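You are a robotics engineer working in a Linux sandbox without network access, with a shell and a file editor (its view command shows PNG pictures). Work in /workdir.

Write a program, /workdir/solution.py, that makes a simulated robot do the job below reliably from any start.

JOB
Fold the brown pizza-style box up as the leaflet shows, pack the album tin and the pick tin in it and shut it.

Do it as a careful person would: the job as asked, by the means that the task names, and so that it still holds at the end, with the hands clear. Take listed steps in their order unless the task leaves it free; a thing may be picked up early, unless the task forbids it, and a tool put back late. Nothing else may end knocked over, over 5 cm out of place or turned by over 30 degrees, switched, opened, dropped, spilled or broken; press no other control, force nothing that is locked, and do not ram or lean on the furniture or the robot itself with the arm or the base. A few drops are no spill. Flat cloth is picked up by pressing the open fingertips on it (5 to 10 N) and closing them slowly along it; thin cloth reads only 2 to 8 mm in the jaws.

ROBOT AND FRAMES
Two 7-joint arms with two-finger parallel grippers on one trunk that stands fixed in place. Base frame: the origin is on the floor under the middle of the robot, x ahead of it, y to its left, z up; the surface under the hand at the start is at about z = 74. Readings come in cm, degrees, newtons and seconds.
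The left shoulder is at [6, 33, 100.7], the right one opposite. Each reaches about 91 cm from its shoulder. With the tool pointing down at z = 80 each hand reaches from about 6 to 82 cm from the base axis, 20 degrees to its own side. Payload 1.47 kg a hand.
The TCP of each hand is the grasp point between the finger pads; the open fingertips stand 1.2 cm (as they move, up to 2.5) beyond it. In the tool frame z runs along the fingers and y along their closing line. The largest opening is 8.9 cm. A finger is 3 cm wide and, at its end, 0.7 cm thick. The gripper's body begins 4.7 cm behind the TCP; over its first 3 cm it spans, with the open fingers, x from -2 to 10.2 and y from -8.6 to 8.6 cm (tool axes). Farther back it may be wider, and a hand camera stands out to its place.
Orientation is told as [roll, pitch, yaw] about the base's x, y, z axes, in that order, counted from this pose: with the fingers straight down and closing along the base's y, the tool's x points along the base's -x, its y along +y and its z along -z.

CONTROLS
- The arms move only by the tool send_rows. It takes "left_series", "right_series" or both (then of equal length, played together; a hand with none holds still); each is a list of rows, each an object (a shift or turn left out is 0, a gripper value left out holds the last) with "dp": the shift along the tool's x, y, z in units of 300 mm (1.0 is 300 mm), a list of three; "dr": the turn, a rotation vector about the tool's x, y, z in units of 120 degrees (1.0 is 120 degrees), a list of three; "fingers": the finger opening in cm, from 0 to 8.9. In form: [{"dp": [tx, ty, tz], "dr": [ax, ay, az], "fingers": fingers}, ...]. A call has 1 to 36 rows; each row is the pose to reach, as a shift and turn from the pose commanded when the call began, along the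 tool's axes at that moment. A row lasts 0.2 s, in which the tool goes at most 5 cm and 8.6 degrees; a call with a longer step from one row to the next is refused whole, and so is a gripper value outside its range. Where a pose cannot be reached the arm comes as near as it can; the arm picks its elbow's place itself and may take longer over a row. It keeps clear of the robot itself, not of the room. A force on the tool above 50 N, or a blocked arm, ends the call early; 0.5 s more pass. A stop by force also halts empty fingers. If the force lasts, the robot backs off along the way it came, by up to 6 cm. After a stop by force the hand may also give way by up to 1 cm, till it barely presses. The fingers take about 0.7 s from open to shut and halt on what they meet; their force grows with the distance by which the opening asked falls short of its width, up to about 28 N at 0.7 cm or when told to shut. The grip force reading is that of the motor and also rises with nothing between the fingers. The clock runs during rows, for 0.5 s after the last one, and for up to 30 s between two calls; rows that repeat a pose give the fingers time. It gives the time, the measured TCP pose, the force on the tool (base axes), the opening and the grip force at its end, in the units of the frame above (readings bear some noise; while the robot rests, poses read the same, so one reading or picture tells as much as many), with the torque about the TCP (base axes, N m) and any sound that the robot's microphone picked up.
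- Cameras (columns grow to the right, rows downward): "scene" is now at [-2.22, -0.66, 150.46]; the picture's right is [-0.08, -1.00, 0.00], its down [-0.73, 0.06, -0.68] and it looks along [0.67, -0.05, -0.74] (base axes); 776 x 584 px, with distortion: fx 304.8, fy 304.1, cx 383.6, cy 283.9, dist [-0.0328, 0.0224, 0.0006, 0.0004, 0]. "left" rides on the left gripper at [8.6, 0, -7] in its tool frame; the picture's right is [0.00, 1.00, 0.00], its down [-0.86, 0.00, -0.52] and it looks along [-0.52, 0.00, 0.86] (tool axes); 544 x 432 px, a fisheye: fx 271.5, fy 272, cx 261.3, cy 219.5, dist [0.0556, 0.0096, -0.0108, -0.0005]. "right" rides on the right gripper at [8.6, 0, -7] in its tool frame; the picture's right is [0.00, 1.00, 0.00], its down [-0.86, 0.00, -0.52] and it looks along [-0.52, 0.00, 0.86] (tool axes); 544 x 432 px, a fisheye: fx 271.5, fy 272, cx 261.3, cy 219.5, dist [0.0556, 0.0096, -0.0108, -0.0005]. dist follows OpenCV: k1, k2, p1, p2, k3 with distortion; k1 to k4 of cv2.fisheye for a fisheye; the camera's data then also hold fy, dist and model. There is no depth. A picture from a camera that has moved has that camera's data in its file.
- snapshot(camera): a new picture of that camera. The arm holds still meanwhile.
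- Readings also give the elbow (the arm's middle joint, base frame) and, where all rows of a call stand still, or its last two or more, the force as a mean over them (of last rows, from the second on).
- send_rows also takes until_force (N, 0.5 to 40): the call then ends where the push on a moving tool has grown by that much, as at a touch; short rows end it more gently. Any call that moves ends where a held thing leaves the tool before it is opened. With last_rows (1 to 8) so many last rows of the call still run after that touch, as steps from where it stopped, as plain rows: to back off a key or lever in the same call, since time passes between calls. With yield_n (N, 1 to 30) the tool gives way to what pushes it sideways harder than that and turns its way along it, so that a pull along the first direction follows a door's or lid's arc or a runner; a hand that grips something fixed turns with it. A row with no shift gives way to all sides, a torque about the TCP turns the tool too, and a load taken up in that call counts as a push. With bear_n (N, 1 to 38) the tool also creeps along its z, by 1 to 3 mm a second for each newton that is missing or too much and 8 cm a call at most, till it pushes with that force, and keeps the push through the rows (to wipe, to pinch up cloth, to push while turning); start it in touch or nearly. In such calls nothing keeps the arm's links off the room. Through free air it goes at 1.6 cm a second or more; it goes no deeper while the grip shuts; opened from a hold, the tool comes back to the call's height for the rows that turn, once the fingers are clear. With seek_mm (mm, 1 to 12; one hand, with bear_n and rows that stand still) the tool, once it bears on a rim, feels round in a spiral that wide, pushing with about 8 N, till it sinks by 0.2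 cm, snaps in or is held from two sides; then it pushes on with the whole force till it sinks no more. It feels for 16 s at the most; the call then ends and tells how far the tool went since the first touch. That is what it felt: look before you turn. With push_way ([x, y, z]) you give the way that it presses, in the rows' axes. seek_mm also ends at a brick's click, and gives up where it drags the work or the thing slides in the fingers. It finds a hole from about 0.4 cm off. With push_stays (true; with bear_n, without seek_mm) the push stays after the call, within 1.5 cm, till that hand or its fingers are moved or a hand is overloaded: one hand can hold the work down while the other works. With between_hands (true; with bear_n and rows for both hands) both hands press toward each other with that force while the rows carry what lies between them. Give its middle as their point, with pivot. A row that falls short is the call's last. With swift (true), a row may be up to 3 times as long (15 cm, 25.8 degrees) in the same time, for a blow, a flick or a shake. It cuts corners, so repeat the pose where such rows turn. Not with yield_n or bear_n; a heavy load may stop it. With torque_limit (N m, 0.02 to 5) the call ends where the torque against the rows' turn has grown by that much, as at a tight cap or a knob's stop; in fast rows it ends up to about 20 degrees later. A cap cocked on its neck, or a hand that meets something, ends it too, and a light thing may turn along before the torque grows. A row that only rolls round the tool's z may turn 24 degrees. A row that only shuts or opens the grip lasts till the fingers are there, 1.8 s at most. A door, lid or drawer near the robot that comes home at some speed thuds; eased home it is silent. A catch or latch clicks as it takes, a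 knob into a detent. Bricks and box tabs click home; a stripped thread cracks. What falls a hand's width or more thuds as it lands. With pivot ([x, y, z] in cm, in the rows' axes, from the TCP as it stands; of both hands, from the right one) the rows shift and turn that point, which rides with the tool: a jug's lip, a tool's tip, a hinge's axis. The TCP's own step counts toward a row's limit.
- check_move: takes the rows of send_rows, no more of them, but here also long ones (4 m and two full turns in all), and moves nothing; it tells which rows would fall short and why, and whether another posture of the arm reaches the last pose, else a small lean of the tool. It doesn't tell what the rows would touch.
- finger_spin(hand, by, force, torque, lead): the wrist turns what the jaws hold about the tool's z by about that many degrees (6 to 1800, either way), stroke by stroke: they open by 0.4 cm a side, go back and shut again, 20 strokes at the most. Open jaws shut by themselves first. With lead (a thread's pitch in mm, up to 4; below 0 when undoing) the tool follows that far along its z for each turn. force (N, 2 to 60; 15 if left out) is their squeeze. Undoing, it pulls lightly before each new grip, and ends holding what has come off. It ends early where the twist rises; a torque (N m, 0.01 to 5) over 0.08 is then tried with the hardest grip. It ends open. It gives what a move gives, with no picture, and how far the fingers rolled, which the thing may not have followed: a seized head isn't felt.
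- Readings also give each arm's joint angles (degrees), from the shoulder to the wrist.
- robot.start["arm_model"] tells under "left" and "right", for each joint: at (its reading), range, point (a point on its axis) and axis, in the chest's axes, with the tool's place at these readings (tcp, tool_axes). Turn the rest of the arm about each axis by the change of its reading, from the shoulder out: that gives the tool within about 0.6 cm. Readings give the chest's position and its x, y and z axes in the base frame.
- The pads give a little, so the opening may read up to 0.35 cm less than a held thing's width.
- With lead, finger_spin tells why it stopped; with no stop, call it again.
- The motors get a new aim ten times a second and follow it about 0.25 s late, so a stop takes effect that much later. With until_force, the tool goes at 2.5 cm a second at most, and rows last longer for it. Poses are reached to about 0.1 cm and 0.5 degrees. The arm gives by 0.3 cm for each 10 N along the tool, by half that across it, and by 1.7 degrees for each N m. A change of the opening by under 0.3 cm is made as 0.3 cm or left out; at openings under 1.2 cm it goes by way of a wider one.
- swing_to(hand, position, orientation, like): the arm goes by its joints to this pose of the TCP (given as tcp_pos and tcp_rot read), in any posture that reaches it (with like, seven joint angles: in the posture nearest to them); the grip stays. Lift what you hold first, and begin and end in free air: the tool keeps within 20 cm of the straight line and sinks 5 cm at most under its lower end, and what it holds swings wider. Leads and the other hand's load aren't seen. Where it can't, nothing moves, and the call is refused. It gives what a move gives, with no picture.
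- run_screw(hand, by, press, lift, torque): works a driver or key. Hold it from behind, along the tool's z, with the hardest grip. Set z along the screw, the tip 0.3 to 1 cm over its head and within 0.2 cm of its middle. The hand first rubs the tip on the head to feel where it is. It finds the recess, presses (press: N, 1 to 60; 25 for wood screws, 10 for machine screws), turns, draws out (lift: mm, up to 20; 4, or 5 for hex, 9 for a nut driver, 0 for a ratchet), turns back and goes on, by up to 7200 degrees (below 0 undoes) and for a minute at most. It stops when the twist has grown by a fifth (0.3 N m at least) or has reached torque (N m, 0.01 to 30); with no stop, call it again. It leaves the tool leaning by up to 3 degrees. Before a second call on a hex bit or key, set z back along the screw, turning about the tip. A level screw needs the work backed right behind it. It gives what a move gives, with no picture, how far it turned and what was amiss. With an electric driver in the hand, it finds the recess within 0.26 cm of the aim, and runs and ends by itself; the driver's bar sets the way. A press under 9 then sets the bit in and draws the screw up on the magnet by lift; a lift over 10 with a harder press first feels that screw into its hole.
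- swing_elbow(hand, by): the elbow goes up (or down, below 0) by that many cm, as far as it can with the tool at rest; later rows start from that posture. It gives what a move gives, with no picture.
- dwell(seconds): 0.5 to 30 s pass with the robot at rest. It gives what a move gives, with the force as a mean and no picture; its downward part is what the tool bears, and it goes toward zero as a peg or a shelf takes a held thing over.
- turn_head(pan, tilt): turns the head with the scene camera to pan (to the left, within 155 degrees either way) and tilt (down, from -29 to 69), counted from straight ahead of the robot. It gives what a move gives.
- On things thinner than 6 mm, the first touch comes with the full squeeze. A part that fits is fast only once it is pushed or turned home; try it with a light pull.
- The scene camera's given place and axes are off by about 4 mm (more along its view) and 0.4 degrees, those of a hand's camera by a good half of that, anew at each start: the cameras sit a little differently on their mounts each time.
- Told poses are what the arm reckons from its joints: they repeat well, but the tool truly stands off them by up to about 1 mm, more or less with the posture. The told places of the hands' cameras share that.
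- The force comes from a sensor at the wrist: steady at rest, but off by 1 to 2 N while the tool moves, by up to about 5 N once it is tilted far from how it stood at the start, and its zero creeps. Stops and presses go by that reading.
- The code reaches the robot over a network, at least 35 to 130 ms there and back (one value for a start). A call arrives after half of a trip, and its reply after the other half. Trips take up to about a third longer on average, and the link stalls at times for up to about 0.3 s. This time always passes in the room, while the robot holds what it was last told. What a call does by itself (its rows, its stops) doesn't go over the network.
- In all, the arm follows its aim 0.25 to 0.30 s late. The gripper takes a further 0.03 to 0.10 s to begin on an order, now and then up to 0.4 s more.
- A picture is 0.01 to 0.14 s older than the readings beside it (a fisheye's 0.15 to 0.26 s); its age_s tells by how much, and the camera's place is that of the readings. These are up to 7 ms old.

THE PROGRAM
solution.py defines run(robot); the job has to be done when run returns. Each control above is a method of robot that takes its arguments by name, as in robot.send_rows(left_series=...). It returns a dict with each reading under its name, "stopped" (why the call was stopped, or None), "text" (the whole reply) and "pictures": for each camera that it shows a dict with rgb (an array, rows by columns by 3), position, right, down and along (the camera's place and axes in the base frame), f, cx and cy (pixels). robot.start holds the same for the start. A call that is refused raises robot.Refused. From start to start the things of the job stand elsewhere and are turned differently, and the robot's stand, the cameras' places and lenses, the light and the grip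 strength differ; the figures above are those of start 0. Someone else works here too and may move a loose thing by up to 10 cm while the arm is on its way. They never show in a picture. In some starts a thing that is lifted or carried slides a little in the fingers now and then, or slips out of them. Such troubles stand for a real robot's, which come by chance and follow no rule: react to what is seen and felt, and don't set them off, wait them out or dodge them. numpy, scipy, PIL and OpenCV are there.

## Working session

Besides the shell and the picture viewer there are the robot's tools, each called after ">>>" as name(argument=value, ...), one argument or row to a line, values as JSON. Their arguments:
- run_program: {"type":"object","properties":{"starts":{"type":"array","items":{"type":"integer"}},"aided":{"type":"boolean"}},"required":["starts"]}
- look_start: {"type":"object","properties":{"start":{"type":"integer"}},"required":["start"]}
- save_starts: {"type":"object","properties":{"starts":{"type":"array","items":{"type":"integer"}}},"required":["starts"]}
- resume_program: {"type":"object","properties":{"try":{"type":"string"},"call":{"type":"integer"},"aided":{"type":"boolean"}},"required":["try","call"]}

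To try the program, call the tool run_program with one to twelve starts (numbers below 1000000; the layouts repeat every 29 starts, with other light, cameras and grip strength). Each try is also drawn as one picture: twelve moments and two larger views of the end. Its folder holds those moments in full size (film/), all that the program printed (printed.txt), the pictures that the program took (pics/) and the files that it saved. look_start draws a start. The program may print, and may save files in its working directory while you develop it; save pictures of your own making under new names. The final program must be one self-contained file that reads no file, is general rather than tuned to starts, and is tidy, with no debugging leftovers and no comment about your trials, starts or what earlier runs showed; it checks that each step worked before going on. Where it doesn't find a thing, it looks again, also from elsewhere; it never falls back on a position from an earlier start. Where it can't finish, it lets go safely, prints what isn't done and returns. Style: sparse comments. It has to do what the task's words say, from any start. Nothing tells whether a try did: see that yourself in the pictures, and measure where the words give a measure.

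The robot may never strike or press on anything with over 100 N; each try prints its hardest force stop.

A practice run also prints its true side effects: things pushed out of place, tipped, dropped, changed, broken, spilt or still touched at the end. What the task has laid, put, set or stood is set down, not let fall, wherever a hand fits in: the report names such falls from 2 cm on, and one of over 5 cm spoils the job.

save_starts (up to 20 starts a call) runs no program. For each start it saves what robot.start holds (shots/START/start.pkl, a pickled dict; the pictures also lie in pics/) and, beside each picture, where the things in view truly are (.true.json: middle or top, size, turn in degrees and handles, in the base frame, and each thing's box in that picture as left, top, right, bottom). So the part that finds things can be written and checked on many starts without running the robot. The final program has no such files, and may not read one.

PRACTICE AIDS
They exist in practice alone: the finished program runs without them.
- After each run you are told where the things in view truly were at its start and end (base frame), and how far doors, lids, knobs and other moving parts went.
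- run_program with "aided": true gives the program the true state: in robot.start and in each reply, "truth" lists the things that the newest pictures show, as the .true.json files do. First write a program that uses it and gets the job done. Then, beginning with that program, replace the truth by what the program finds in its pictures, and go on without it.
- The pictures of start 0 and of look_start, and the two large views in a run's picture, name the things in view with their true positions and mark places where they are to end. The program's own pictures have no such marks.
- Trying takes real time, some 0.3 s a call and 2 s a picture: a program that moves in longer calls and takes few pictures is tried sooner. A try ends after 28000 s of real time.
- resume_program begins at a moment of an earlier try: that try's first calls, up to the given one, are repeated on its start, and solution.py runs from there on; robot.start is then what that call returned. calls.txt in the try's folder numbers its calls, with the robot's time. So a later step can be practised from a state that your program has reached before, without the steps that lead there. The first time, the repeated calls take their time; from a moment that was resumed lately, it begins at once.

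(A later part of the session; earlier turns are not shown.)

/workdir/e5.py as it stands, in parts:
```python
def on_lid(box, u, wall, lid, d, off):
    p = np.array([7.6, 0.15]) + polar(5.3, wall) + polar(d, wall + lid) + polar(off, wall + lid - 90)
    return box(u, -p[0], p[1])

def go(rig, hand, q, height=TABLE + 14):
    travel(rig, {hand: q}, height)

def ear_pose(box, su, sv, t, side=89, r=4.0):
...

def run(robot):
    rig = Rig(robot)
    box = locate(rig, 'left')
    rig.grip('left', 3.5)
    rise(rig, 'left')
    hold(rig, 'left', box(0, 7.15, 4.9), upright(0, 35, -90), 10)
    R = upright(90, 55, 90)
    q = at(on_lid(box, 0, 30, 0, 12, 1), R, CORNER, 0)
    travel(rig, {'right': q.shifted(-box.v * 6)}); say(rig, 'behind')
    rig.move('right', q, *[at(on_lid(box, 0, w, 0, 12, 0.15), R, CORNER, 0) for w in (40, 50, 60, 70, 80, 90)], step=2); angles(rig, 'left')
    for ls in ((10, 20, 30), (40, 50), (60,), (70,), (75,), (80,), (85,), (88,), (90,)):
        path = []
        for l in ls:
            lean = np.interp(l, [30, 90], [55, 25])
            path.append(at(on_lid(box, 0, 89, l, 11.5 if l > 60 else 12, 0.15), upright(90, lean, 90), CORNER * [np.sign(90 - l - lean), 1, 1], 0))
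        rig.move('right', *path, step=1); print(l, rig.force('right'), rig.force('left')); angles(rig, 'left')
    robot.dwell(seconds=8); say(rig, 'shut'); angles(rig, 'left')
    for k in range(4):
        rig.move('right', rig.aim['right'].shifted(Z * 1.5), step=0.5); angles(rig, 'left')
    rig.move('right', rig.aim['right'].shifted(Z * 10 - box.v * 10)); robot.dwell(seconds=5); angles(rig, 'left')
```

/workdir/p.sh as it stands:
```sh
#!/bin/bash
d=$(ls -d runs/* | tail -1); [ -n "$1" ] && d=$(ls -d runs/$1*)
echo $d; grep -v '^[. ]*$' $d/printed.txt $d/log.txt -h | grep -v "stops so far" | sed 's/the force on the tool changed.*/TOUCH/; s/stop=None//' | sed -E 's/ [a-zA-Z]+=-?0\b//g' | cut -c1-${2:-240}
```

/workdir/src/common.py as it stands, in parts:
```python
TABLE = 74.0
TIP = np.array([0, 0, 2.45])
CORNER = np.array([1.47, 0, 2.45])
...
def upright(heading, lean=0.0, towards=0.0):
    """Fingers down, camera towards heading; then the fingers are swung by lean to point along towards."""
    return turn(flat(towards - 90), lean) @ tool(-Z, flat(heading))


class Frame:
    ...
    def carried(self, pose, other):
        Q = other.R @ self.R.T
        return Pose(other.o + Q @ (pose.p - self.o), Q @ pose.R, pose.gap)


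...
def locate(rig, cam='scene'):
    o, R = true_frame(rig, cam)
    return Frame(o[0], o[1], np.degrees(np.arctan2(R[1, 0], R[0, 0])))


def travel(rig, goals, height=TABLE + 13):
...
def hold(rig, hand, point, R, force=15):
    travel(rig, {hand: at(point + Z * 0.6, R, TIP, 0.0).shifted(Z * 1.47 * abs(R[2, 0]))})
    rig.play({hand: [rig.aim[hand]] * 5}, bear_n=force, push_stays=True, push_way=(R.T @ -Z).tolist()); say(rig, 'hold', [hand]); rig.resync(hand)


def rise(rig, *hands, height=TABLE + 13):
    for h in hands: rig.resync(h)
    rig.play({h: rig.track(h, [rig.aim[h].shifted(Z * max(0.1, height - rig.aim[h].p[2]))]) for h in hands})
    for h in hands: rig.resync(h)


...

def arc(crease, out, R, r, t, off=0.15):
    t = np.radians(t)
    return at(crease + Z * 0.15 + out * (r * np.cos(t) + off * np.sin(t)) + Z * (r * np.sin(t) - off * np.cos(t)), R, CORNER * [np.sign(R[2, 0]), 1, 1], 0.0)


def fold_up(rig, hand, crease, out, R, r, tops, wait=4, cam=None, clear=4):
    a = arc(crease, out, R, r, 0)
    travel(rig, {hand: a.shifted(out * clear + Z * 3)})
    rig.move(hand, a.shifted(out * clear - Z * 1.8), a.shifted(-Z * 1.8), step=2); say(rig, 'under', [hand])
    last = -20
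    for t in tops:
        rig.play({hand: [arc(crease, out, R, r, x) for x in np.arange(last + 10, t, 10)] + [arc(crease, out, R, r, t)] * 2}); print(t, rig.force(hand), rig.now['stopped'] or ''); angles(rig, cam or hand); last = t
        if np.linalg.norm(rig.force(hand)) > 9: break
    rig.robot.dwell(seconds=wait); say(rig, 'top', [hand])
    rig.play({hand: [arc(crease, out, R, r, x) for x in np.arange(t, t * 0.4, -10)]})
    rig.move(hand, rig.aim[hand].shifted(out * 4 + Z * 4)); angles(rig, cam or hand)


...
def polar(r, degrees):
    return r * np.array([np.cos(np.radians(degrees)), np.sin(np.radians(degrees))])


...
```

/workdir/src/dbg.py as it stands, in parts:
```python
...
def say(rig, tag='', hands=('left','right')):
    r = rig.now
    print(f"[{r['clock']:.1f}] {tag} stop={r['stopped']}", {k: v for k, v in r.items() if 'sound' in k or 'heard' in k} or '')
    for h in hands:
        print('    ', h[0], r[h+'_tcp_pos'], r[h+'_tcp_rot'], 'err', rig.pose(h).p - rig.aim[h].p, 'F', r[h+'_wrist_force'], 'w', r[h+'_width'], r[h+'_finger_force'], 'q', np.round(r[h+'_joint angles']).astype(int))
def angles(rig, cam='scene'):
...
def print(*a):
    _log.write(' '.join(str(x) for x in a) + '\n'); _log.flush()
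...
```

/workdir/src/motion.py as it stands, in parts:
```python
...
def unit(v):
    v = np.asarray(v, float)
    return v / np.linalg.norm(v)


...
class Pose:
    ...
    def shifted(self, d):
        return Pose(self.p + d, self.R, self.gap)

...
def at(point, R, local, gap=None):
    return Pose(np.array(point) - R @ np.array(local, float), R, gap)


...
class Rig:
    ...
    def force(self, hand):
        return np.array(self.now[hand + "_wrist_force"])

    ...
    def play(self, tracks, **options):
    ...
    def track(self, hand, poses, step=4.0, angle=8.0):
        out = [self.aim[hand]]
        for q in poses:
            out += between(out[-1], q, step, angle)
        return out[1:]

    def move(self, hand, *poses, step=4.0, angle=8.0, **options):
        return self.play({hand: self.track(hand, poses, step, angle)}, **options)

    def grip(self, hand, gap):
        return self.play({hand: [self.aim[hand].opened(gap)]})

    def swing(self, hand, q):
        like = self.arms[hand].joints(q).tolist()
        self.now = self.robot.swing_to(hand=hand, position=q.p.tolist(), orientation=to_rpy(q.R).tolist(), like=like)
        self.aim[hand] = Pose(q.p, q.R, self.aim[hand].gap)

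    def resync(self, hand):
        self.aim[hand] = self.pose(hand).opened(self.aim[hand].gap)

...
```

View /workdir/v.png

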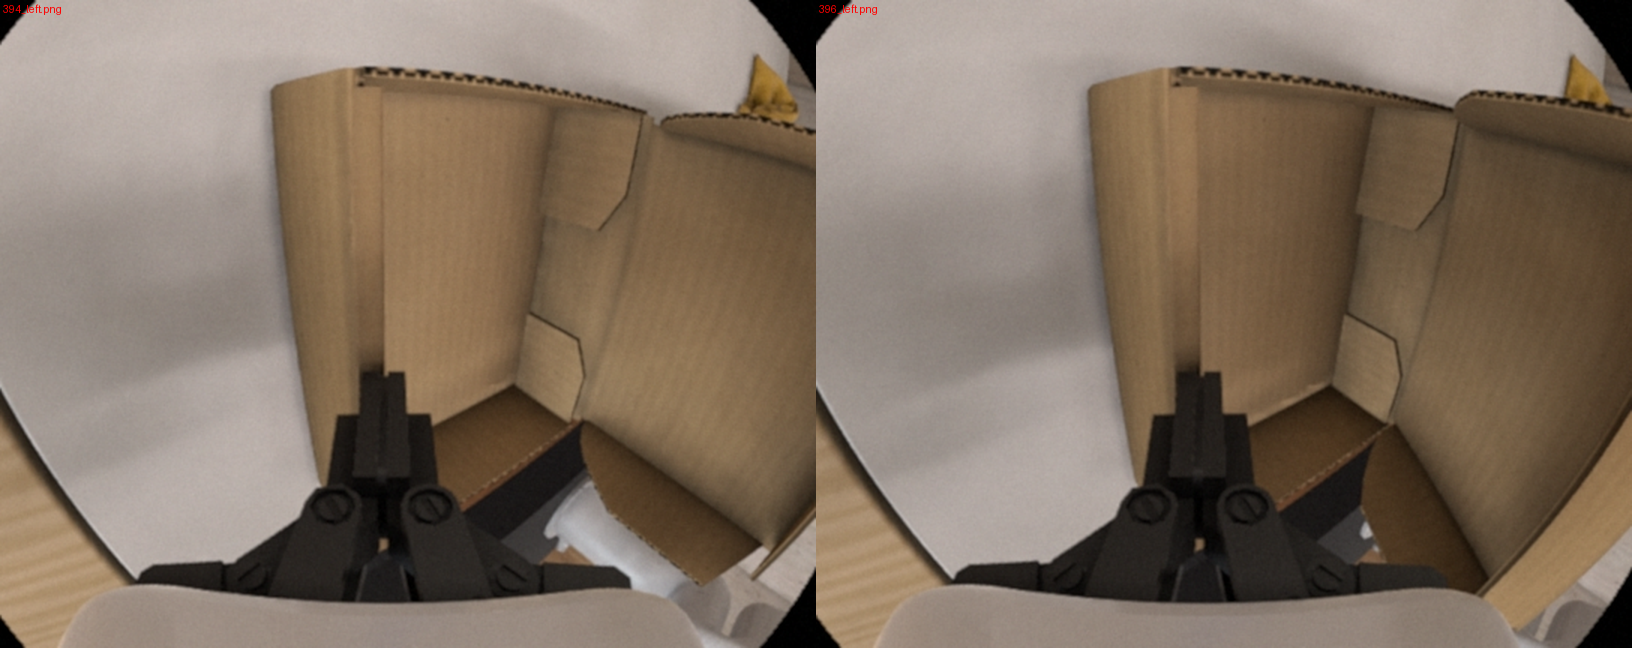

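```bash
cd /workdir; python3 - <<'E'
s=open('src/common.py').read()
a=s.index('def arc('); b=s.index('def fold_up')
s=s[:a]+'''def arc(crease, out, R, r, t):
    along, normal = (out * np.cos(a) + Z * np.sin(a) for a in np.radians([t, t - 90]))
    across = R[:, 0] * np.sign(R[2, 0] or 1)
    level = 180 - np.degrees(np.arccos(-R[2, 2]))
    shift = np.interp(t, [level - 35, level + 10], [-1, 1]) * (across @ along)
    return at(crease + Z * 0.15 + along * (r + 1.47 * shift) + normal * (0.15 + 1.47 * abs(across @ normal)), R, TIP, 0.0)


'''+s[b:]
open('src/common.py','w').write(s)
s=open('e5.py').read()
s=s[:s.index('def run')]+'''
def run(robot):
    rig = Rig(robot)
    edge = 39.5
    box = locate(rig, 'right')
    q = at(box(0, 7.35, 2.5), upright(box.yaw), TIP, 4)
    travel(rig, {'left': q}); rig.grip('left', 0); say(rig, 'pinched', ['left'])
    for su, R in ((-1, upright(0, 40, 0)), (1, upright(0, 20, 180))):
        crease, out = box(su * 8.7, -20), su * box.u
        travel(rig, {'right': arc(crease, out, R, 3.2, 60)})
        last = 60
        for t in (140, 150, 160, 170):
            rig.play({'right': [arc(crease, out, R, 3.2, x) for x in np.arange(last + 5, t + 1, 5)]}); print(t, rig.force('right')); angles(rig, 'right'); last = t
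        robot.dwell(seconds=4)
        rig.play({'right': [arc(crease, out, R, 3.2, x) for x in np.arange(165, 70, -10)]})
        rise(rig, 'right'); angles(rig, 'right')
    for su, top in ((1, 165), (-1, 165)):
        travel(rig, {'right': ear_pose(box, su, -1, 60)})
        rig.play({'right': [ear_pose(box, su, -1, t) for t in np.arange(top - 96, top + 1, 12)]})
        robot.dwell(seconds=4)
        rig.play({'right': [ear_pose(box, su, -1, t) for t in np.arange(top - 12, 80, -12)]})
        rise(rig, 'right')
    R = upright(-100, 40, 80)
    crease = box(-6.0, -7.6)
    a = arc(crease, -box.v, R, 17.5, 0)
    go(rig, 'right', a.shifted(-box.v * 5 + Z * 3))
    rig.move('right', a.shifted(-box.v * 5 - Z * 2.5), a.shifted(-Z * 2.5), step=2)
    rig.play({'right': [arc(crease, -box.v, R, 17.5, x) for x in np.arange(-4, 102, 5)]}); angles(rig, 'left')
    robot.dwell(seconds=4)
    rig.play({'right': [arc(crease, -box.v, R, 17.5, x) for x in np.arange(95, 35, -5)]})
    rig.move('right', rig.aim['right'].shifted(-box.v * 7))
    goal = Frame(edge + 14, 0, 0)
    rig.move('right', Pose([45, -35, 95], rig.aim['right'].R))
    g = box.carried(rig.aim['left'], goal)
    rig.move('left', rig.aim['left'].shifted(Z * 0.5), g.shifted(Z * 0.5), g, step=2)
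    box = locate(rig, 'left')
    rig.grip('left', 3.5)
    rise(rig, 'left')
    hold(rig, 'left', box(0, 7.15, 5.2), upright(0, 35, -90), 12)
    R = upright(90, 55, 90)
    q = at(on_lid(box, 0, 30, 0, 12, 1), R, CORNER, 0)
    travel(rig, {'right': q.shifted(-box.v * 6)}); say(rig, 'behind')
    rig.move('right', q, *[at(on_lid(box, 0, w, 0, 12, 0.15), R, CORNER, 0) for w in (40, 50, 60, 70, 80, 90)], step=2); angles(rig, 'left')
    for ls in ((10, 20, 30), (40, 45), (55,), (70,), (75,), (80,), (85,), (88,), (90,)):
        path = []
        for l in ls:
            lean = np.interp(l, [30, 90], [55, 25])
            path.append(at(on_lid(box, 0, 89, l, 11.5 if l > 60 else 12, 0.15), upright(90, lean, 90), CORNER * [np.sign(90 - l - lean), 1, 1], 0))
        rig.move('right', *path, step=1); print(l, rig.force('right'), rig.force('left')); angles(rig, 'left')
        if np.linalg.norm(rig.force('right')) > 12: break
    robot.dwell(seconds=8); say(rig, 'shut'); angles(rig, 'left')
    for k in range(4):
        rig.move('right', rig.aim['right'].shifted(Z * 1.5), step=0.5); angles(rig, 'left')
    rig.move('right', rig.aim['right'].shifted(Z * 10 - box.v * 10)); robot.dwell(seconds=5); angles(rig, 'left')
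'''
open('e5.py','w').write(s)
E
cat src/motion.py src/dbg.py src/common.py e5.py > solution.py
```

```text
(no output)
```

>>> resume_program(
  try="029_start0",
  call=292,
  aided=true,
)

```text
start 0: the program ran to its end; ended at 654 s after 87 calls; force stops 0; side effects: mailer roll is still touched; picture: runs/035_start0/film.png
truly, at the start (base frame, cm): brown pizza-style box middle [61.2, -7.5, 74.1], turned -179.0 degrees; album tin middle [82.6, 0.3, 74.9], turned -102.0 degrees; brown pizza-style box inside top [61.2, -7.6, 74.3], turned -179.0 degrees; pick tin middle [81.2, -20.4, 74.8], turned 120.0 degrees; brown pizza-style box right lid wing middle [50.7, -28.1, 74.1], turned to 0.0 degrees (shut 90.0, open 0.0); brown pizza-style box right back ear middle [49.5, -17.9, 74.1], turned to 0.0 degrees (shut 90.0, open 0.0); brown pizza-style box right front ear middle [49.2, 2.6, 74.1], turned to -0.0 degrees (shut 90.0, open 0.0); brown pizza-style box lid middle [61.4, -27.6, 74.1], turned to 0.0 degrees (shut 90.0, open 0.0); brown pizza-style box inner wall middle [61.0, 8.8, 74.1], turned to -0.0 degrees (shut 90.0, open 0.0); brown pizza-style box wall top middle [61.0, 5.8, 74.1], turned to -0.0 degrees (shut 90.0, open 0.0); brown pizza-style box lid flap middle [61.5, -36.9, 74.1], turned to 0.0 degrees (shut 90.0, open 0.0); brown pizza-style box front wall middle [61.0, 2.9, 74.1], turned to -0.0 degrees (shut 90.0, open 0.0); brown pizza-style box back wall middle [61.3, -17.8, 74.1], turned to -0.0 degrees (shut 90.0, open 0.0); brown pizza-style box right side middle [49.3, -7.6, 74.1], turned to -0.0 degrees (shut 90.0, open 0.0); brown pizza-style box left lid wing middle [72.1, -27.8, 74.1], turned to 0.0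 degrees (shut 90.0, open 0.0); brown pizza-style box left front ear middle [72.8, 2.9, 74.1], turned to -0.0 degrees (shut 90.0, open 0.0)
truly, at the end (base frame, cm): brown pizza-style box middle [53.7, -0.1, 74.1], turned -180.0 degrees; album tin middle [82.6, 0.3, 74.9], turned -102.0 degrees; brown pizza-style box inside top [53.7, -0.2, 74.3], turned -180.0 degrees; pick tin middle [81.2, -20.4, 74.8], turned 120.0 degrees; brown pizza-style box wall top middle [53.7, 7.3, 79.5], turned to 83.0 degrees (shut 90.0, open 0.0); brown pizza-style box front wall middle [53.7, 7.6, 76.8], turned to 89.6 degrees (shut 90.0, open 0.0); brown pizza-style box inner wall middle [53.7, 6.9, 76.9], turned to 96.2 degrees (shut 90.0, open 0.0); brown pizza-style box lid flap middle [53.7, -5.7, 91.2], turned to 101.7 degrees (shut 90.0, open 0.0); brown pizza-style box left front ear middle [59.9, 7.3, 76.8], turned to 89.6 degrees (shut 90.0, open 0.0); brown pizza-style box right side middle [44.5, -0.1, 76.8], turned to 89.1 degrees (shut 90.0, open 0.0); brown pizza-style box left side middle [62.9, -0.1, 76.8], turned to 89.1 degrees (shut 90.0, open 0.0); brown pizza-style box lid middle [53.7, -9.4, 85.2], turned to 53.0 degrees (shut 90.0, open 0.0); brown pizza-style box right lid wing middle [45.2, -7.4, 85.1], turned to 96.2 degrees (shut 90.0, open 0.0); brown pizza-style box left lid wing middle [62.2, -7.4, 85.1], turned to 94.2 degrees (shut 90.0, open 0.0); brown pizza-style box left back ear middle [59.9, -7.4, 76.8], turned to 89.6 degrees (shut 90.0, open 0.0); brown pizza-style box right back ear middle [47.4, -7.4, 76.8], turned to 89.1 degrees (shut 90.0, open 0.0)
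truly, parts that move: brown pizza-style box right lid wing turns from 90 (shut) to 0 (open) degrees: 0 at the start, 0 to 163.8 on the way, 96.2 at the end; brown pizza-style box right back ear turns from 90 (shut) to 0 (open) degrees: 0 at the start, 0 to 163.5 on the way, 89.1 at the end; brown pizza-style box right front ear turns from 90 (shut) to 0 (open) degrees: -0 at the start, -0 to 89.9 on the way, 89.9 at the end; brown pizza-style box lid turns from 90 (shut) to 0 (open) degrees: 0 at the start, -0.4 to 88.8 on the way, 53 at the end; brown pizza-style box inner wall turns from 90 (shut) to 0 (open) degrees: -0 at the start, -0 to 99.7 on the way, 96.2 at the end; brown pizza-style box wall top turns from 90 (shut) to 0 (open) degrees: -0 at the start, -0 to 83 on the way, 83 at the end; brown pizza-style box lid flap turns from 90 (shut) to 0 (open) degrees: 0 at the start, 0 to 111.6 on the way, 101.7 at the end; brown pizza-style box front wall turns from 90 (shut) to 0 (open) degrees: -0 at the start, -0 to 90.4 on the way, 89.6 at the end
```

```bash
cd /workdir; ./p.sh
```

```text
runs/035_start0
   TRUTH BOX [46.2, 10.3, 74.2] 176.0 t0 FLAP=102 FW=90 IW=99 WT=80 lbe=82 llw=78 ls=89 rbe=88 rlw=82 rs=89
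[515.4] pinched  
     l [46.74, 17.64, 78.87] [0.0, 0.2, 176.0] err [ 0.03  0.01 -0.08] F [-0.3, 0.2, -0.3] w 0.95 27.8 q [ 22  12  -1 136   0  32  17]
140 [-0.4 -0.9  1.4]
   TRUTH BOX [46.3, 10.3, 74.2] 177.0 t0 FLAP=102 FW=90 IW=100 WT=81 lfe=90 ls=89 rbe=87 rfe=90 rlw=135 rs=89
150 [-1.3 -0.9  2.2]
   TRUTH BOX [46.4, 10.3, 74.2] 177.0 t0 FLAP=102 FW=90 IW=100 WT=81 lfe=90 ls=89 rbe=87 rfe=90 rlw=140 rs=89
160 [-1.6 -1.1  3.2]
   TRUTH BOX [46.4, 10.3, 74.2] 178.0 t0 FLAP=102 FW=90 IW=100 WT=81 lfe=90 ls=89 rbe=87 rfe=90 rlw=151 rs=89
170 [-0.3 -1.5  4. ]
   TRUTH BOX [46.4, 10.3, 74.2] 178.0 t0 FLAP=102 FW=90 IW=100 WT=81 lfe=90 ls=89 rbe=87 rfe=90 rlw=164 rs=89
   TRUTH BOX [46.1, 10.3, 74.2] 176.0 t0 FLAP=102 FW=90 IW=100 WT=81 lbe=82 lfe=90 ls=89 rbe=87 rfe=90 rlw=96 rs=89
140 [ 4.1 -1.4  0.6]
   TRUTH BOX [45.8, 10.3, 74.2] 174.0 t0 FLAP=102 FW=90 IW=100 WT=81 lbe=82 llw=127 ls=89 rbe=87 rfe=90 rlw=96 rs=89
150 [ 4.1 -1.5  1.1]
   TRUTH BOX [45.8, 10.3, 74.2] 174.0 t0 FLAP=102 FW=90 IW=100 WT=81 lbe=82 llw=140 ls=89 rbe=87 rfe=90 rlw=96 rs=89
160 [ 3.6 -1.1  1.9]
   TRUTH BOX [45.8, 10.3, 74.2] 174.0 t0 FLAP=102 FW=90 IW=100 WT=81 lbe=82 llw=153 ls=89 rbe=87 rfe=90 rlw=96 rs=89
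170 [ 4.3 -1.3  2.4]
   TRUTH BOX [45.9, 10.3, 74.2] 175.0 t0 FLAP=102 FW=90 IW=100 WT=81 lbe=82 llw=160 ls=89 rbe=87 rfe=90 rlw=96 rs=89
   TRUTH BOX [46.1, 10.3, 74.2] 176.0 t0 FLAP=102 FW=90 IW=100 WT=81 lbe=82 llw=94 ls=89 rbe=87 rfe=90 rlw=96 rs=89
   TRUTH BOX [46.1, 10.3, 74.3] 176.0 t1 BW=91 FLAP=102 FW=90 IW=99 LID=14 WT=81 lbe=97 lfe=90 llw=94 ls=89 rbe=96 rlw=96 rs=89
   TRUTH BOX [53.5, 0.0, 74.2] -180.0 t0 BW=38 FLAP=102 FW=90 IW=98 WT=83 lbe=97 lfe=90 llw=94 ls=89 rbe=96 rlw=96 rs=89
[611.1] hold  
     l [53.57, 8.51, 81.79] [35.3, 0.1, 179.9] err [ 0.07 -0.05 -0.02] F [-4.5, 1.7, 12.2] w 0.0 22.8 q [  6  22  12 121  52  38 -24]
[617.6] behind  
     l [53.6, 8.51, 81.79] [35.3, 0.1, 179.9] err [0.03 0.   0.  ] F [-3.5, 1.3, 11.6] w 0.0 22.5 q [  6  22  12 121  52  38 -24]
     r [53.49, -31.86, 81.98] [-0.1, 54.9, -90.2] err [-0.01  0.07 -0.16] F [1.4, -1.1, 0.5] w 0.0 22.6 q [   8   34  -33  112   66   86 -150]
   TRUTH BOX [53.6, -0.1, 74.2] -180.0 t0 BW=87 FLAP=102 FW=90 IW=96 LID=5 WT=83 lbe=97 lfe=90 llw=94 ls=89 rbe=96 rlw=96 rs=89
30 [ 1.1 -2.4  1.4] [-3.3  1.9 11.6]
   TRUTH BOX [53.6, -0.1, 74.2] -180.0 t1 BW=91 FLAP=102 FW=90 IW=96 LID=28 WT=83 lbe=97 lfe=90 llw=94 ls=89 rbe=96 rlw=96 rs=89
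45 [ 1.7 -2.1  0.9] [-2.6  2.2 11. ]
   TRUTH BOX [53.6, -0.1, 74.4] -180.0 t2 BW=91 FLAP=102 FW=90 IW=96 LID=43 WT=83 lbe=97 lfe=90 llw=94 ls=89 rbe=96 rlw=96 rs=89
55 [ 1.8 -2.4  1.2] [-2.9  2.  11.3]
   TRUTH BOX [53.6, -0.1, 74.3] -180.0 t1 BW=91 FLAP=102 FW=90 IW=96 LID=53 WT=83 lbe=97 lfe=90 llw=94 ls=89 rbe=96 rlw=96 rs=89
70 [ 1.3 -1.6  1.6] [-2.2  0.8 11. ]
   TRUTH BOX [53.6, -0.1, 74.2] -180.0 t0 BW=91 FLAP=102 FW=90 IW=96 LID=69 WT=83 lbe=97 lfe=90 llw=94 ls=89 rbe=96 rlw=96 rs=89
75 [ 1.8 -1.4  1.3] [-2.7  1.8 11.6]
   TRUTH BOX [53.6, -0.1, 74.1] -180.0 t0 BW=91 FLAP=102 FW=90 IW=96 LID=74 WT=83 lbe=97 lfe=90 llw=94 ls=89 rbe=96 rlw=96 rs=89
80 [ 1.6 -2.6  3.1] [-2.7  1.9 11.4]
   TRUTH BOX [53.7, -0.1, 74.1] -180.0 t0 BW=91 FLAP=104 FW=90 IW=96 LID=78 WT=83 lbe=97 lfe=90 llw=94 ls=89 rbe=96 rlw=96 rs=89
85 [-0.3 -5.6  8.2] [-2.4  2.1 10.8]
   TRUTH BOX [53.7, -0.1, 74.1] -180.0 t0 BW=89 FLAP=112 FW=89 IW=96 LID=83 WT=83 lbe=97 lfe=90 llw=94 ls=89 rbe=96 rlw=96 rs=89
88 [ 1.  -0.7  1.6] [-2.7  2.2 11.5]
   TRUTH BOX [53.7, -0.1, 74.1] -180.0 t0 BW=91 FLAP=102 FW=90 IW=96 LID=87 WT=83 lbe=97 lfe=90 llw=94 ls=89 rbe=96 rlw=96 rs=89
90 [ 0.1 -2.9  5.9] [-2.4  2.1 10.5]
   TRUTH BOX [53.7, -0.1, 74.1] -180.0 t0 BW=91 FLAP=102 FW=90 IW=96 LID=88 WT=83 lbe=97 lfe=90 llw=94 ls=89 rbe=96 rlw=96 rs=89
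[633.2] shut  
     l [53.66, 8.5, 81.79] [35.3, 0.2, 180.0] err [ 0.09 -0.01  0.  ] F [-2.4, 2.1, 10.5] w 0.0 22.7 q [  6  22  12 121  52  38 -24]
     r [53.6, 4.04, 82.8] [0.0, 25.4, -90.2] err [ 0.1  -0.06  0.16] F [0.1, -2.9, 5.9] w 0.0 22.0 q [ 52  30 -22 107  52  42 -94]
   TRUTH BOX [53.7, -0.1, 74.1] -180.0 t0 BW=91 FLAP=102 FW=90 IW=96 LID=89 WT=83 lbe=97 lfe=90 llw=94 ls=89 rbe=96 rlw=96 rs=89
   TRUTH BOX [53.7, -0.1, 74.1] -180.0 t0 BW=88 FLAP=102 FW=90 IW=96 LID=84 WT=83 lbe=97 lfe=90 llw=94 ls=89 rbe=96 rlw=96 rs=89
   TRUTH BOX [53.7, -0.1, 74.1] -180.0 t0 BW=87 FLAP=102 FW=90 IW=96 LID=78 WT=83 lbe=95 lfe=90 llw=94 ls=89 rbe=95 rlw=96 rs=89
   TRUTH BOX [53.7, -0.1, 74.1] -180.0 t0 BW=86 FLAP=102 FW=90 IW=96 LID=73 WT=83 lbe=93 lfe=90 llw=94 ls=89 rbe=93 rlw=96 rs=89
   TRUTH BOX [53.7, -0.1, 74.1] -180.0 t0 BW=85 FLAP=102 FW=90 IW=96 LID=68 WT=83 lbe=91 lfe=90 llw=94 ls=89 rbe=91 rlw=96 rs=89
   TRUTH BOX [53.7, -0.1, 74.1] -180.0 t0 BW=51 FLAP=102 FW=90 IW=96 LID=53 WT=83 lbe=90 lfe=90 llw=94 ls=89 rbe=89 rlw=96 rs=89
```

```bash
cd /workdir; python3 - <<'E'
s=open('e5.py').read()
s=s[:s.index('def run')]+'''
def on_flap(box, u, wall, lid, flap, d, off):
    p = np.array([7.6, 0.15]) + polar(5.3, wall) + polar(14.3, wall + lid) + polar(d, wall + lid + flap) + polar(off, wall + lid + flap - 90)
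    return box(u, -p[0], p[1])

def run(robot):
    rig = Rig(robot)
    edge = 39.5
    box = locate(rig, 'right')
    rig.move('left', Pose([40, 10, 92], upright(0)))
    rig.swing('left', Pose([45, 15, 92], upright(0)))
    travel(rig, {'right': Pose([36, -28, 88], upright(-100, 40, 80))})
    hold(rig, 'left', box(0, -19, 0.3), upright(0, 20, -90))
    R = upright(-100, 40, 80)
    fold_up(rig, 'right', box(-6.0, -27.2), -box.v, R, 3.4, (92,), wait=0.5)
    rise(rig, 'left', 'right')
    box = locate(rig, 'right')
    q = at(box(0, 7.35, 2.5), upright(box.yaw), TIP, 4)
    travel(rig, {'left': q}); rig.grip('left', 0); say(rig, 'pinched', ['left'])
    for su, R in ((-1, upright(0, 40, 0)), (1, upright(0, 20, 180))):
        crease, out = box(su * 8.7, -20), su * box.u
        travel(rig, {'right': arc(crease, out, R, 3.2, 60)})
        rig.play({'right': [arc(crease, out, R, 3.2, x) for x in np.arange(65, 166, 5)]})
        robot.dwell(seconds=4)
        rig.play({'right': [arc(crease, out, R, 3.2, x) for x in np.arange(165, 70, -10)]})
        rise(rig, 'right')
    for su, top in ((1, 160), (-1, 160)):
        travel(rig, {'right': ear_pose(box, su, -1, 60)})
        rig.play({'right': [ear_pose(box, su, -1, t) for t in np.arange(top - 96, top + 1, 12)]})
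        robot.dwell(seconds=4)
        rig.play({'right': [ear_pose(box, su, -1, t) for t in np.arange(top - 12, 80, -12)]})
        rise(rig, 'right')
    R = upright(-100, 40, 80)
    crease = box(-6.0, -7.6)
    a = arc(crease, -box.v, R, 17.5, 0)
    go(rig, 'right', a.shifted(-box.v * 7 + Z * 3))
    rig.move('right', a.shifted(-box.v * 7 - Z * 2.5), a.shifted(-Z * 2.5), step=2)
    rig.play({'right': [arc(crease, -box.v, R, 17.5, x) for x in np.arange(-4, 102, 5)]}); angles(rig, 'left')
    robot.dwell(seconds=4)
    rig.play({'right': [arc(crease, -box.v, R, 17.5, x) for x in np.arange(95, 30, -5)]})
    rig.move('right', rig.aim['right'].shifted(-box.v * 7))
    goal = Frame(edge + 14, 0, 0)
    rig.move('right', Pose([45, -35, 95], rig.aim['right'].R))
    g = box.carried(rig.aim['left'], goal)
    rig.move('left', rig.aim['left'].shifted(Z * 0.5), g.shifted(Z * 0.5), g, step=2)
    rig.grip('left', 3.5)
    rise(rig, 'left')
    travel(rig, {'right': Pose([53, -34, 90], upright(90, 50, 90))})
    box = locate(rig, 'left')
    close(rig, box)

def lid_pose(box, wall, lid, d, lean=50):
    R = upright(box.yaw + 90, lean, box.yaw + 90)
    along = unit(on_lid(box, 0, wall, lid, 1, 0) - on_lid(box, 0, wall, lid, 0, 0))
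    k = R[:, 0] @ along
    return at(on_lid(box, 0, wall, lid, d + 1.47 * k * np.interp(wall + lid - 180 + lean, [-20, 10], [-1, 1]), 0.15 + 1.47 * np.sqrt(1 - k * k)), R, TIP, 0)

def close(rig, box):
    L = upright(box.yaw, 45, box.yaw - 90)
    hold(rig, 'left', box(0, 7.15, 5.0), L, 12)
    q = lid_pose(box, 28, 0, 12)
    travel(rig, {'right': q.shifted(-box.v * 7)}); say(rig, 'behind')
    rig.move('right', q, *[lid_pose(box, w, 0, 12) for w in (40, 50, 60, 70, 80, 90)], step=2); angles(rig, 'left')
    rig.move('right', *[lid_pose(box, 90, l, 12 - l / 5) for l in (10, 20, 30, 40)], step=1); say(rig, 'half'); angles(rig, 'left')
    rig.resync('left')
    rig.move('left', rig.aim['left'].shifted(Z * 1), rig.aim['left'].shifted(Z * 2 + box.v * 6), step=1); say(rig, 'alone'); angles(rig, 'left')
    rig.move('right', *[lid_pose(box, 90, l, 4) for l in (50, 58, 66)], step=0.5); say(rig, '66'); angles(rig, 'left')
    tuck = lambda l, f, d: at(on_flap(box, 0, 90, l, f, d, 0.15), L, TIP + [0, 0, 0.1], 0).shifted(box.v * 0.3)
    rig.move('left', tuck(66, 40, 3.4))
    for f in (60, 80, 90, 100):
        rig.move('left', tuck(66, f, np.interp(f, [50, 100], [3.4, 2.6])), step=0.5); print(f, rig.force('left'), rig.force('right')); angles(rig, 'left')
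    for l, d in ((70, 2.6), (74, 2.4), (78, 1.8)):
        rig.play({'left': rig.track('left', [tuck(l, 100, d)], step=0.3), 'right': rig.track('right', [lid_pose(box, 90, l, 4)], step=0.1)}); print(l, rig.force('left'), rig.force('right')); angles(rig, 'left')
    rig.move('left', rig.aim['left'].shifted(box.v * 3 + Z * 3)); angles(rig, 'left')
    rig.move('right', lid_pose(box, 90, 90, 4), step=0.3); say(rig, 'down'); angles(rig, 'left')
    hold(rig, 'left', box(0, 4.5, 6.0), upright(box.yaw, 25, box.yaw - 90), 10); angles(rig, 'left')
    rise(rig, 'right'); rig.robot.dwell(seconds=6); angles(rig, 'left')
    rig.resync('left'); rig.move('left', rig.aim['left'].shifted(Z * 2), step=0.3); angles(rig, 'left')
    rise(rig, 'left', height=TABLE + 20)
    for k in range(3): rig.robot.dwell(seconds=10); angles(rig, 'left')
'''
open('e5.py','w').write(s)
E
cat src/motion.py src/dbg.py src/common.py e5.py > solution.py
```

```text
(no output)
```

>>> resume_program(
  try="028_start0",
  call=247,
  aided=true,
)

```text
start 0: the program ran to its end; ended at 549 s after 98 calls; force stops 0; side effects: mailer lid is still touched; picture: runs/036_start0/film.png
truly, at the start (base frame, cm): brown pizza-style box middle [61.2, -7.5, 74.1], turned -179.0 degrees; album tin middle [82.6, 0.3, 74.9], turned -102.0 degrees; brown pizza-style box inside top [61.2, -7.6, 74.3], turned -179.0 degrees; pick tin middle [81.2, -20.4, 74.8], turned 120.0 degrees; brown pizza-style box right lid wing middle [50.7, -28.1, 74.1], turned to 0.0 degrees (shut 90.0, open 0.0); brown pizza-style box right back ear middle [49.5, -17.9, 74.1], turned to 0.0 degrees (shut 90.0, open 0.0); brown pizza-style box right front ear middle [49.2, 2.6, 74.1], turned to -0.0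 degrees (shut 90.0, open 0.0); brown pizza-style box lid middle [61.4, -27.6, 74.1], turned to 0.0 degrees (shut 90.0, open 0.0); brown pizza-style box inner wall middle [61.0, 8.8, 74.1], turned to -0.0 degrees (shut 90.0, open 0.0); brown pizza-style box wall top middle [61.0, 5.8, 74.1], turned to -0.0 degrees (shut 90.0, open 0.0); brown pizza-style box lid flap middle [61.5, -36.9, 74.1], turned to 0.0 degrees (shut 90.0, open 0.0); brown pizza-style box front wall middle [61.0, 2.9, 74.1], turned to -0.0 degrees (shut 90.0, open 0.0); brown pizza-style box back wall middle [61.3, -17.8, 74.1], turned to -0.0 degrees (shut 90.0, open 0.0); brown pizza-style box right side middle [49.3, -7.6, 74.1], turned to -0.0 degrees (shut 90.0, open 0.0); brown pizza-style box left lid wing middle [72.1, -27.8, 74.1], turned to 0.0 degrees (shut 90.0, open 0.0); brown pizza-style box left front ear middle [72.8, 2.9, 74.1], turned to -0.0 degrees (shut 90.0, open 0.0)
truly, at the end (base frame, cm): brown pizza-style box middle [53.6, 12.4, 74.1], turned 180.0 degrees; album tin middle [82.6, 0.3, 74.9], turned -102.0 degrees; brown pizza-style box inside top [53.6, 12.3, 74.3], turned 180.0 degrees; pick tin middle [81.2, -20.4, 74.8], turned 120.0 degrees; brown pizza-style box lid middle [53.6, -1.1, 85.0], turned to 18.7 degrees (shut 90.0, open 0.0); brown pizza-style box lid flap middle [53.6, -2.5, 93.6], turned to 50.5 degrees (shut 90.0, open 0.0); brown pizza-style box right lid wing middle [45.0, 0.7, 86.0], turned to 91.9 degrees (shut 90.0, open 0.0); brown pizza-style box left lid wing middle [62.2, 0.7, 86.0], turned to 92.0 degrees (shut 90.0, open 0.0); brown pizza-style box back wall middle [53.6, 3.1, 76.2], turned to 50.8 degrees (shut 90.0, open 0.0);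 brown pizza-style box right back ear middle [47.3, 5.3, 76.9], turned to 94.2 degrees (shut 90.0, open 0.0); brown pizza-style box left back ear middle [59.9, 5.2, 76.8], turned to 91.5 degrees (shut 90.0, open 0.0); brown pizza-style box wall top middle [53.6, 19.8, 79.5], turned to 81.8 degrees (shut 90.0, open 0.0); brown pizza-style box right side middle [44.4, 12.5, 76.8], turned to 88.8 degrees (shut 90.0, open 0.0); brown pizza-style box left side middle [62.8, 12.4, 76.8], turned to 89.1 degrees (shut 90.0, open 0.0); brown pizza-style box inner wall middle [53.6, 19.4, 76.9], turned to 97.3 degrees (shut 90.0, open 0.0); brown pizza-style box front wall middle [53.6, 20.1, 76.8], turned to 89.5 degrees (shut 90.0, open 0.0)
truly, parts that move: brown pizza-style box right lid wing turns from 90 (shut) to 0 (open) degrees: 0 at the start, 0 to 156.2 on the way, 91.9 at the end; brown pizza-style box right back ear turns from 90 (shut) to 0 (open) degrees: 0 at the start, 0 to 160.7 on the way, 94.2 at the end; brown pizza-style box right front ear turns from 90 (shut) to 0 (open) degrees: -0 at the start, -0 to 89.6 on the way, 89.6 at the end; brown pizza-style box lid turns from 90 (shut) to 0 (open) degrees: 0 at the start, -0.1 to 39.5 on the way, 18.7 at the end; brown pizza-style box inner wall turns from 90 (shut) to 0 (open) degrees: -0 at the start, -0 to 99.4 on the way, 97.3 at the end; brown pizza-style box wall top turns from 90 (shut) to 0 (open) degrees: -0 at the start, -0 to 81.8 on the way, 81.8 at the end; brown pizza-style box lid flap turns from 90 (shut) to 0 (open) degrees: 0 at the start, 0 to 95.7 on the way, 50.5 at the end; brown pizza-style box front wall turns from 90 (shut) to 0 (open) degrees: -0 at the start, -0 to 90.3 on the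 way, 89.5 at the end
```

```bash
cd /workdir; ./p.sh | sed -E 's/ (FW|IW|WT|lfe|rfe|ls|rs)=[0-9]+//g'
```

```text
runs/036_start0
   TRUTH BOX [45.8, 10.3, 74.2] 177.0 t0 lbe=82 llw=78 rbe=88 rlw=82
[363.4] hold  
     l [44.83, -7.94, 76.63] [20.4, 0.3, -179.9] err [ 0.17 -0.11 -0.57] F [-5.2, 4.5, 15.9] w 0.0 22.5 q [ 31  30  14 119  25  19  20]
[366.5] under  
     r [37.57, -22.42, 73.16] [0.4, -39.9, 79.8] err [-0.07  0.13  0.03] F [0.7, -1.3, 0.2] w 0.0 22.6 q [-25  14  26 154  82  33  23]
92 [ 0.6 -4.1 -1.1] 
   TRUTH BOX [46.0, 10.2, 74.2] 177.0 t0 FLAP=96 lbe=82 llw=78 rbe=88 rlw=82
[369.6] top  
     r [37.8, -19.2, 78.5] [0.2, -39.8, 79.8] err [-0.04 -0.01  0.01] F [0.6, -4.1, -1.1] w 0.0 23.0 q [-21   0  29 157  79  38  37]
   TRUTH BOX [46.0, 10.2, 74.2] 177.0 t0 FLAP=50 lbe=82 llw=78 rbe=88 rlw=82
   TRUTH BOX [45.9, 10.2, 74.2] 177.0 t0 FLAP=50 lbe=82 llw=78 rbe=88 rlw=82
[378.4] pinched  
     l [46.38, 17.46, 79.04] [0.2, 0.1, 176.5] err [ 0.04 -0.08  0.09] F [-0.2, -0.1, 0.3] w 0.95 27.8 q [ 21  11   0 137   0  32  17]
   TRUTH BOX [45.9, 10.1, 74.3] 176.0 t1 BW=91 FLAP=50 LID=15 llw=92 rbe=95 rlw=92
   TRUTH BOX [53.5, -0.1, 74.1] 180.0 t0 BW=40 FLAP=50 lbe=92 llw=92 rbe=95 rlw=92
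[475.1] SHORT  
     l [53.54, 8.69, 81.68] [45.2, 0.1, 179.9] err [ 0.04 -0.09  0.35] F [-1.8, 0.3, 4.9] w 0.0 23.4 q [  1  24  14 121  63  44 -37]
[477.5] hold  
     l [53.53, 8.67, 81.58] [45.4, 0.3, 179.8] err [ 0.03 -0.11  0.25] F [-4.0, 0.6, 12.1] w 0.0 23.2 q [  1  24  14 121  63  44 -38]
[478.6] behind  
     l [53.54, 8.67, 81.58] [45.4, 0.3, 179.8] err [0.01 0.   0.  ] F [-4.7, 1.0, 12.5] w 0.0 22.5 q [  1  24  14 121  63  44 -38]
     r [53.48, -32.93, 82.57] [0.2, 50.0, -89.8] err [-0.02 -0.06 -0.02] F [1.2, -1.2, 0.4] w 0.0 22.5 q [  15   33  -40  113   65   84 -148]
   TRUTH BOX [53.6, -0.1, 74.3] 180.0 t1 BW=86 FLAP=50 LID=5 lbe=92 llw=92 rbe=95 rlw=92
[485.0] half  
     l [53.58, 8.7, 81.58] [45.4, 0.3, 179.8] err [0.05 0.03 0.  ] F [-3.3, 0.6, 11.7] w 0.0 22.5 q [  1  24  14 121  63  44 -38]
     r [53.48, -6.84, 84.61] [0.3, 50.0, -89.9] err [-0.02 -0.03  0.05] F [1.0, -2.7, 4.0] w 0.0 22.6 q [  40   24  -29  120   79   61 -132]
   TRUTH BOX [53.6, -0.1, 74.1] 180.0 t0 BW=91 FLAP=50 LID=40 lbe=92 llw=92 rbe=95 rlw=92
[488.1] alone  
     l [53.5, 14.69, 83.01] [44.8, -0.1, -180.0] err [-0.08 -0.01 -0.57] F [-0.9, 0.5, -1.4] w 0.0 22.2 q [ -4  20  11 123  59  50 -39]
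     r [53.5, -6.86, 84.56] [0.2, 49.9, -89.9] err [ 0.   -0.05 -0.  ] F [1.2, -2.1, 3.2] w 0.0 22.1 q [  40   24  -29  120   79   61 -132]
   TRUTH BOX [53.6, -0.1, 74.1] 180.0 t0 BW=90 FLAP=50 LID=40 lbe=92 llw=92 rbe=95 rlw=92
[490.1] 66  
     l [53.5, 14.71, 83.0] [44.8, -0.1, -179.9] err [-0.08  0.01 -0.58] F [-0.9, 0.4, -1.5] w 0.0 22.7 q [ -4  20  11 123  59  50 -39]
     r [53.51, -5.08, 83.77] [0.1, 49.9, -90.0] err [ 0.01 -0.04 -0.14] F [1.2, -1.2, 0.3] w 0.0 22.8 q [  41   25  -27  119   81   59 -132]
   TRUTH BOX [53.6, 11.5, 74.1] -180.0 t0 BW=48 FLAP=50 LID=18 llw=92 rbe=94 rlw=92
60 [-0.8  0.6 -1.4] [ 1.4 -1.3  0.2]
   TRUTH BOX [53.6, 11.6, 74.1] -180.0 t0 BW=48 FLAP=50 LID=18 lbe=92 llw=92 rbe=94 rlw=92
80 [-0.9  0.6 -1.4] [ 1.3 -1.3  0.3]
   TRUTH BOX [53.6, 11.6, 74.1] -180.0 t0 BW=48 FLAP=50 LID=18 lbe=92 llw=92 rbe=94 rlw=92
90 [-1.   0.8 -1.5] [ 1.3 -1.3  0.3]
   TRUTH BOX [53.6, 11.6, 74.1] -180.0 t0 BW=48 FLAP=50 LID=18 lbe=92 llw=92 rbe=94 rlw=92
100 [-0.8  0.7 -1.4] [ 1.2 -1.3  0.3]
   TRUTH BOX [53.6, 11.6, 74.1] -180.0 t0 BW=47 FLAP=50 LID=18 lbe=92 llw=92 rbe=94 rlw=92
70 [-1.   0.4 -1.3] [ 1.2 -1.1  0.3]
   TRUTH BOX [53.6, 11.7, 74.1] -180.0 t0 BW=47 FLAP=50 LID=18 lbe=92 llw=92 rbe=94 rlw=92
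74 [-0.9  0.5 -1.2] [ 1.1 -1.3  0.9]
   TRUTH BOX [53.6, 11.7, 74.1] -180.0 t0 BW=48 FLAP=50 LID=19 lbe=92 llw=92 rbe=94 rlw=92
78 [-0.9  0.6 -1.1] [ 1.5 -1.3  0.8]
   TRUTH BOX [53.6, 11.7, 74.1] -180.0 t0 BW=48 FLAP=50 LID=19 lbe=92 llw=92 rbe=94 rlw=92
   TRUTH BOX [53.6, 11.7, 74.1] -180.0 t0 BW=48 FLAP=50 LID=19 lbe=92 llw=92 rbe=94 rlw=92
[501.4] down  
     l [53.38, 11.64, 84.78] [44.3, -0.5, -179.6] err [-0.12  0.04 -0.65] F [-0.8, 0.5, -1.2] w 0.0 22.5 q [ -1  18  12 123  59  48 -34]
     r [53.5, -4.68, 82.24] [0.2, 49.9, -90.0] err [ 0.   -0.05 -0.06] F [1.3, -1.3, 1.3] w 0.0 22.6 q [  40   28  -26  118   83   59 -134]
   TRUTH BOX [53.6, 11.7, 74.1] -180.0 t0 BW=49 FLAP=52 LID=20 lbe=92 llw=92 rbe=94 rlw=92
[503.1] SHORT  
     l [53.53, 5.43, 82.25] [24.4, -0.6, -179.6] err [ 0.03 -0.01 -0.57] F [-0.3, 0.1, -0.4] w 0.0 22.7 q [ 14  22  11 118  33  35  -2]
[505.4] hold  
     l [53.41, 5.48, 80.46] [24.8, 0.2, 179.9] err [-0.09  0.04 -2.36] F [-0.5, 0.3, -0.8] w 0.0 22.6 q [ 13  24  12 119  35  32  -5]
   TRUTH BOX [53.6, 11.7, 74.1] -180.0 t0 BW=49 FLAP=51 LID=20 lbe=92 llw=92 rbe=94 rlw=92
   TRUTH BOX [53.6, 12.4, 74.1] 180.0 t0 BW=51 FLAP=50 LID=19 lbe=92 llw=92 rbe=94 rlw=92
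   TRUTH BOX [53.6, 12.4, 74.1] 180.0 t0 BW=51 FLAP=50 LID=19 lbe=92 llw=92 rbe=94 rlw=92
   TRUTH BOX [53.6, 12.4, 74.1] 180.0 t0 BW=51 FLAP=50 LID=19 lbe=92 llw=92 rbe=94 rlw=92
   TRUTH BOX [53.6, 12.4, 74.1] 180.0 t0 BW=51 FLAP=50 LID=19 lbe=92 llw=92 rbe=94 rlw=92
   TRUTH BOX [53.6, 12.4, 74.1] 180.0 t0 BW=51 FLAP=50 LID=19 lbe=92 llw=92 rbe=94 rlw=92
```

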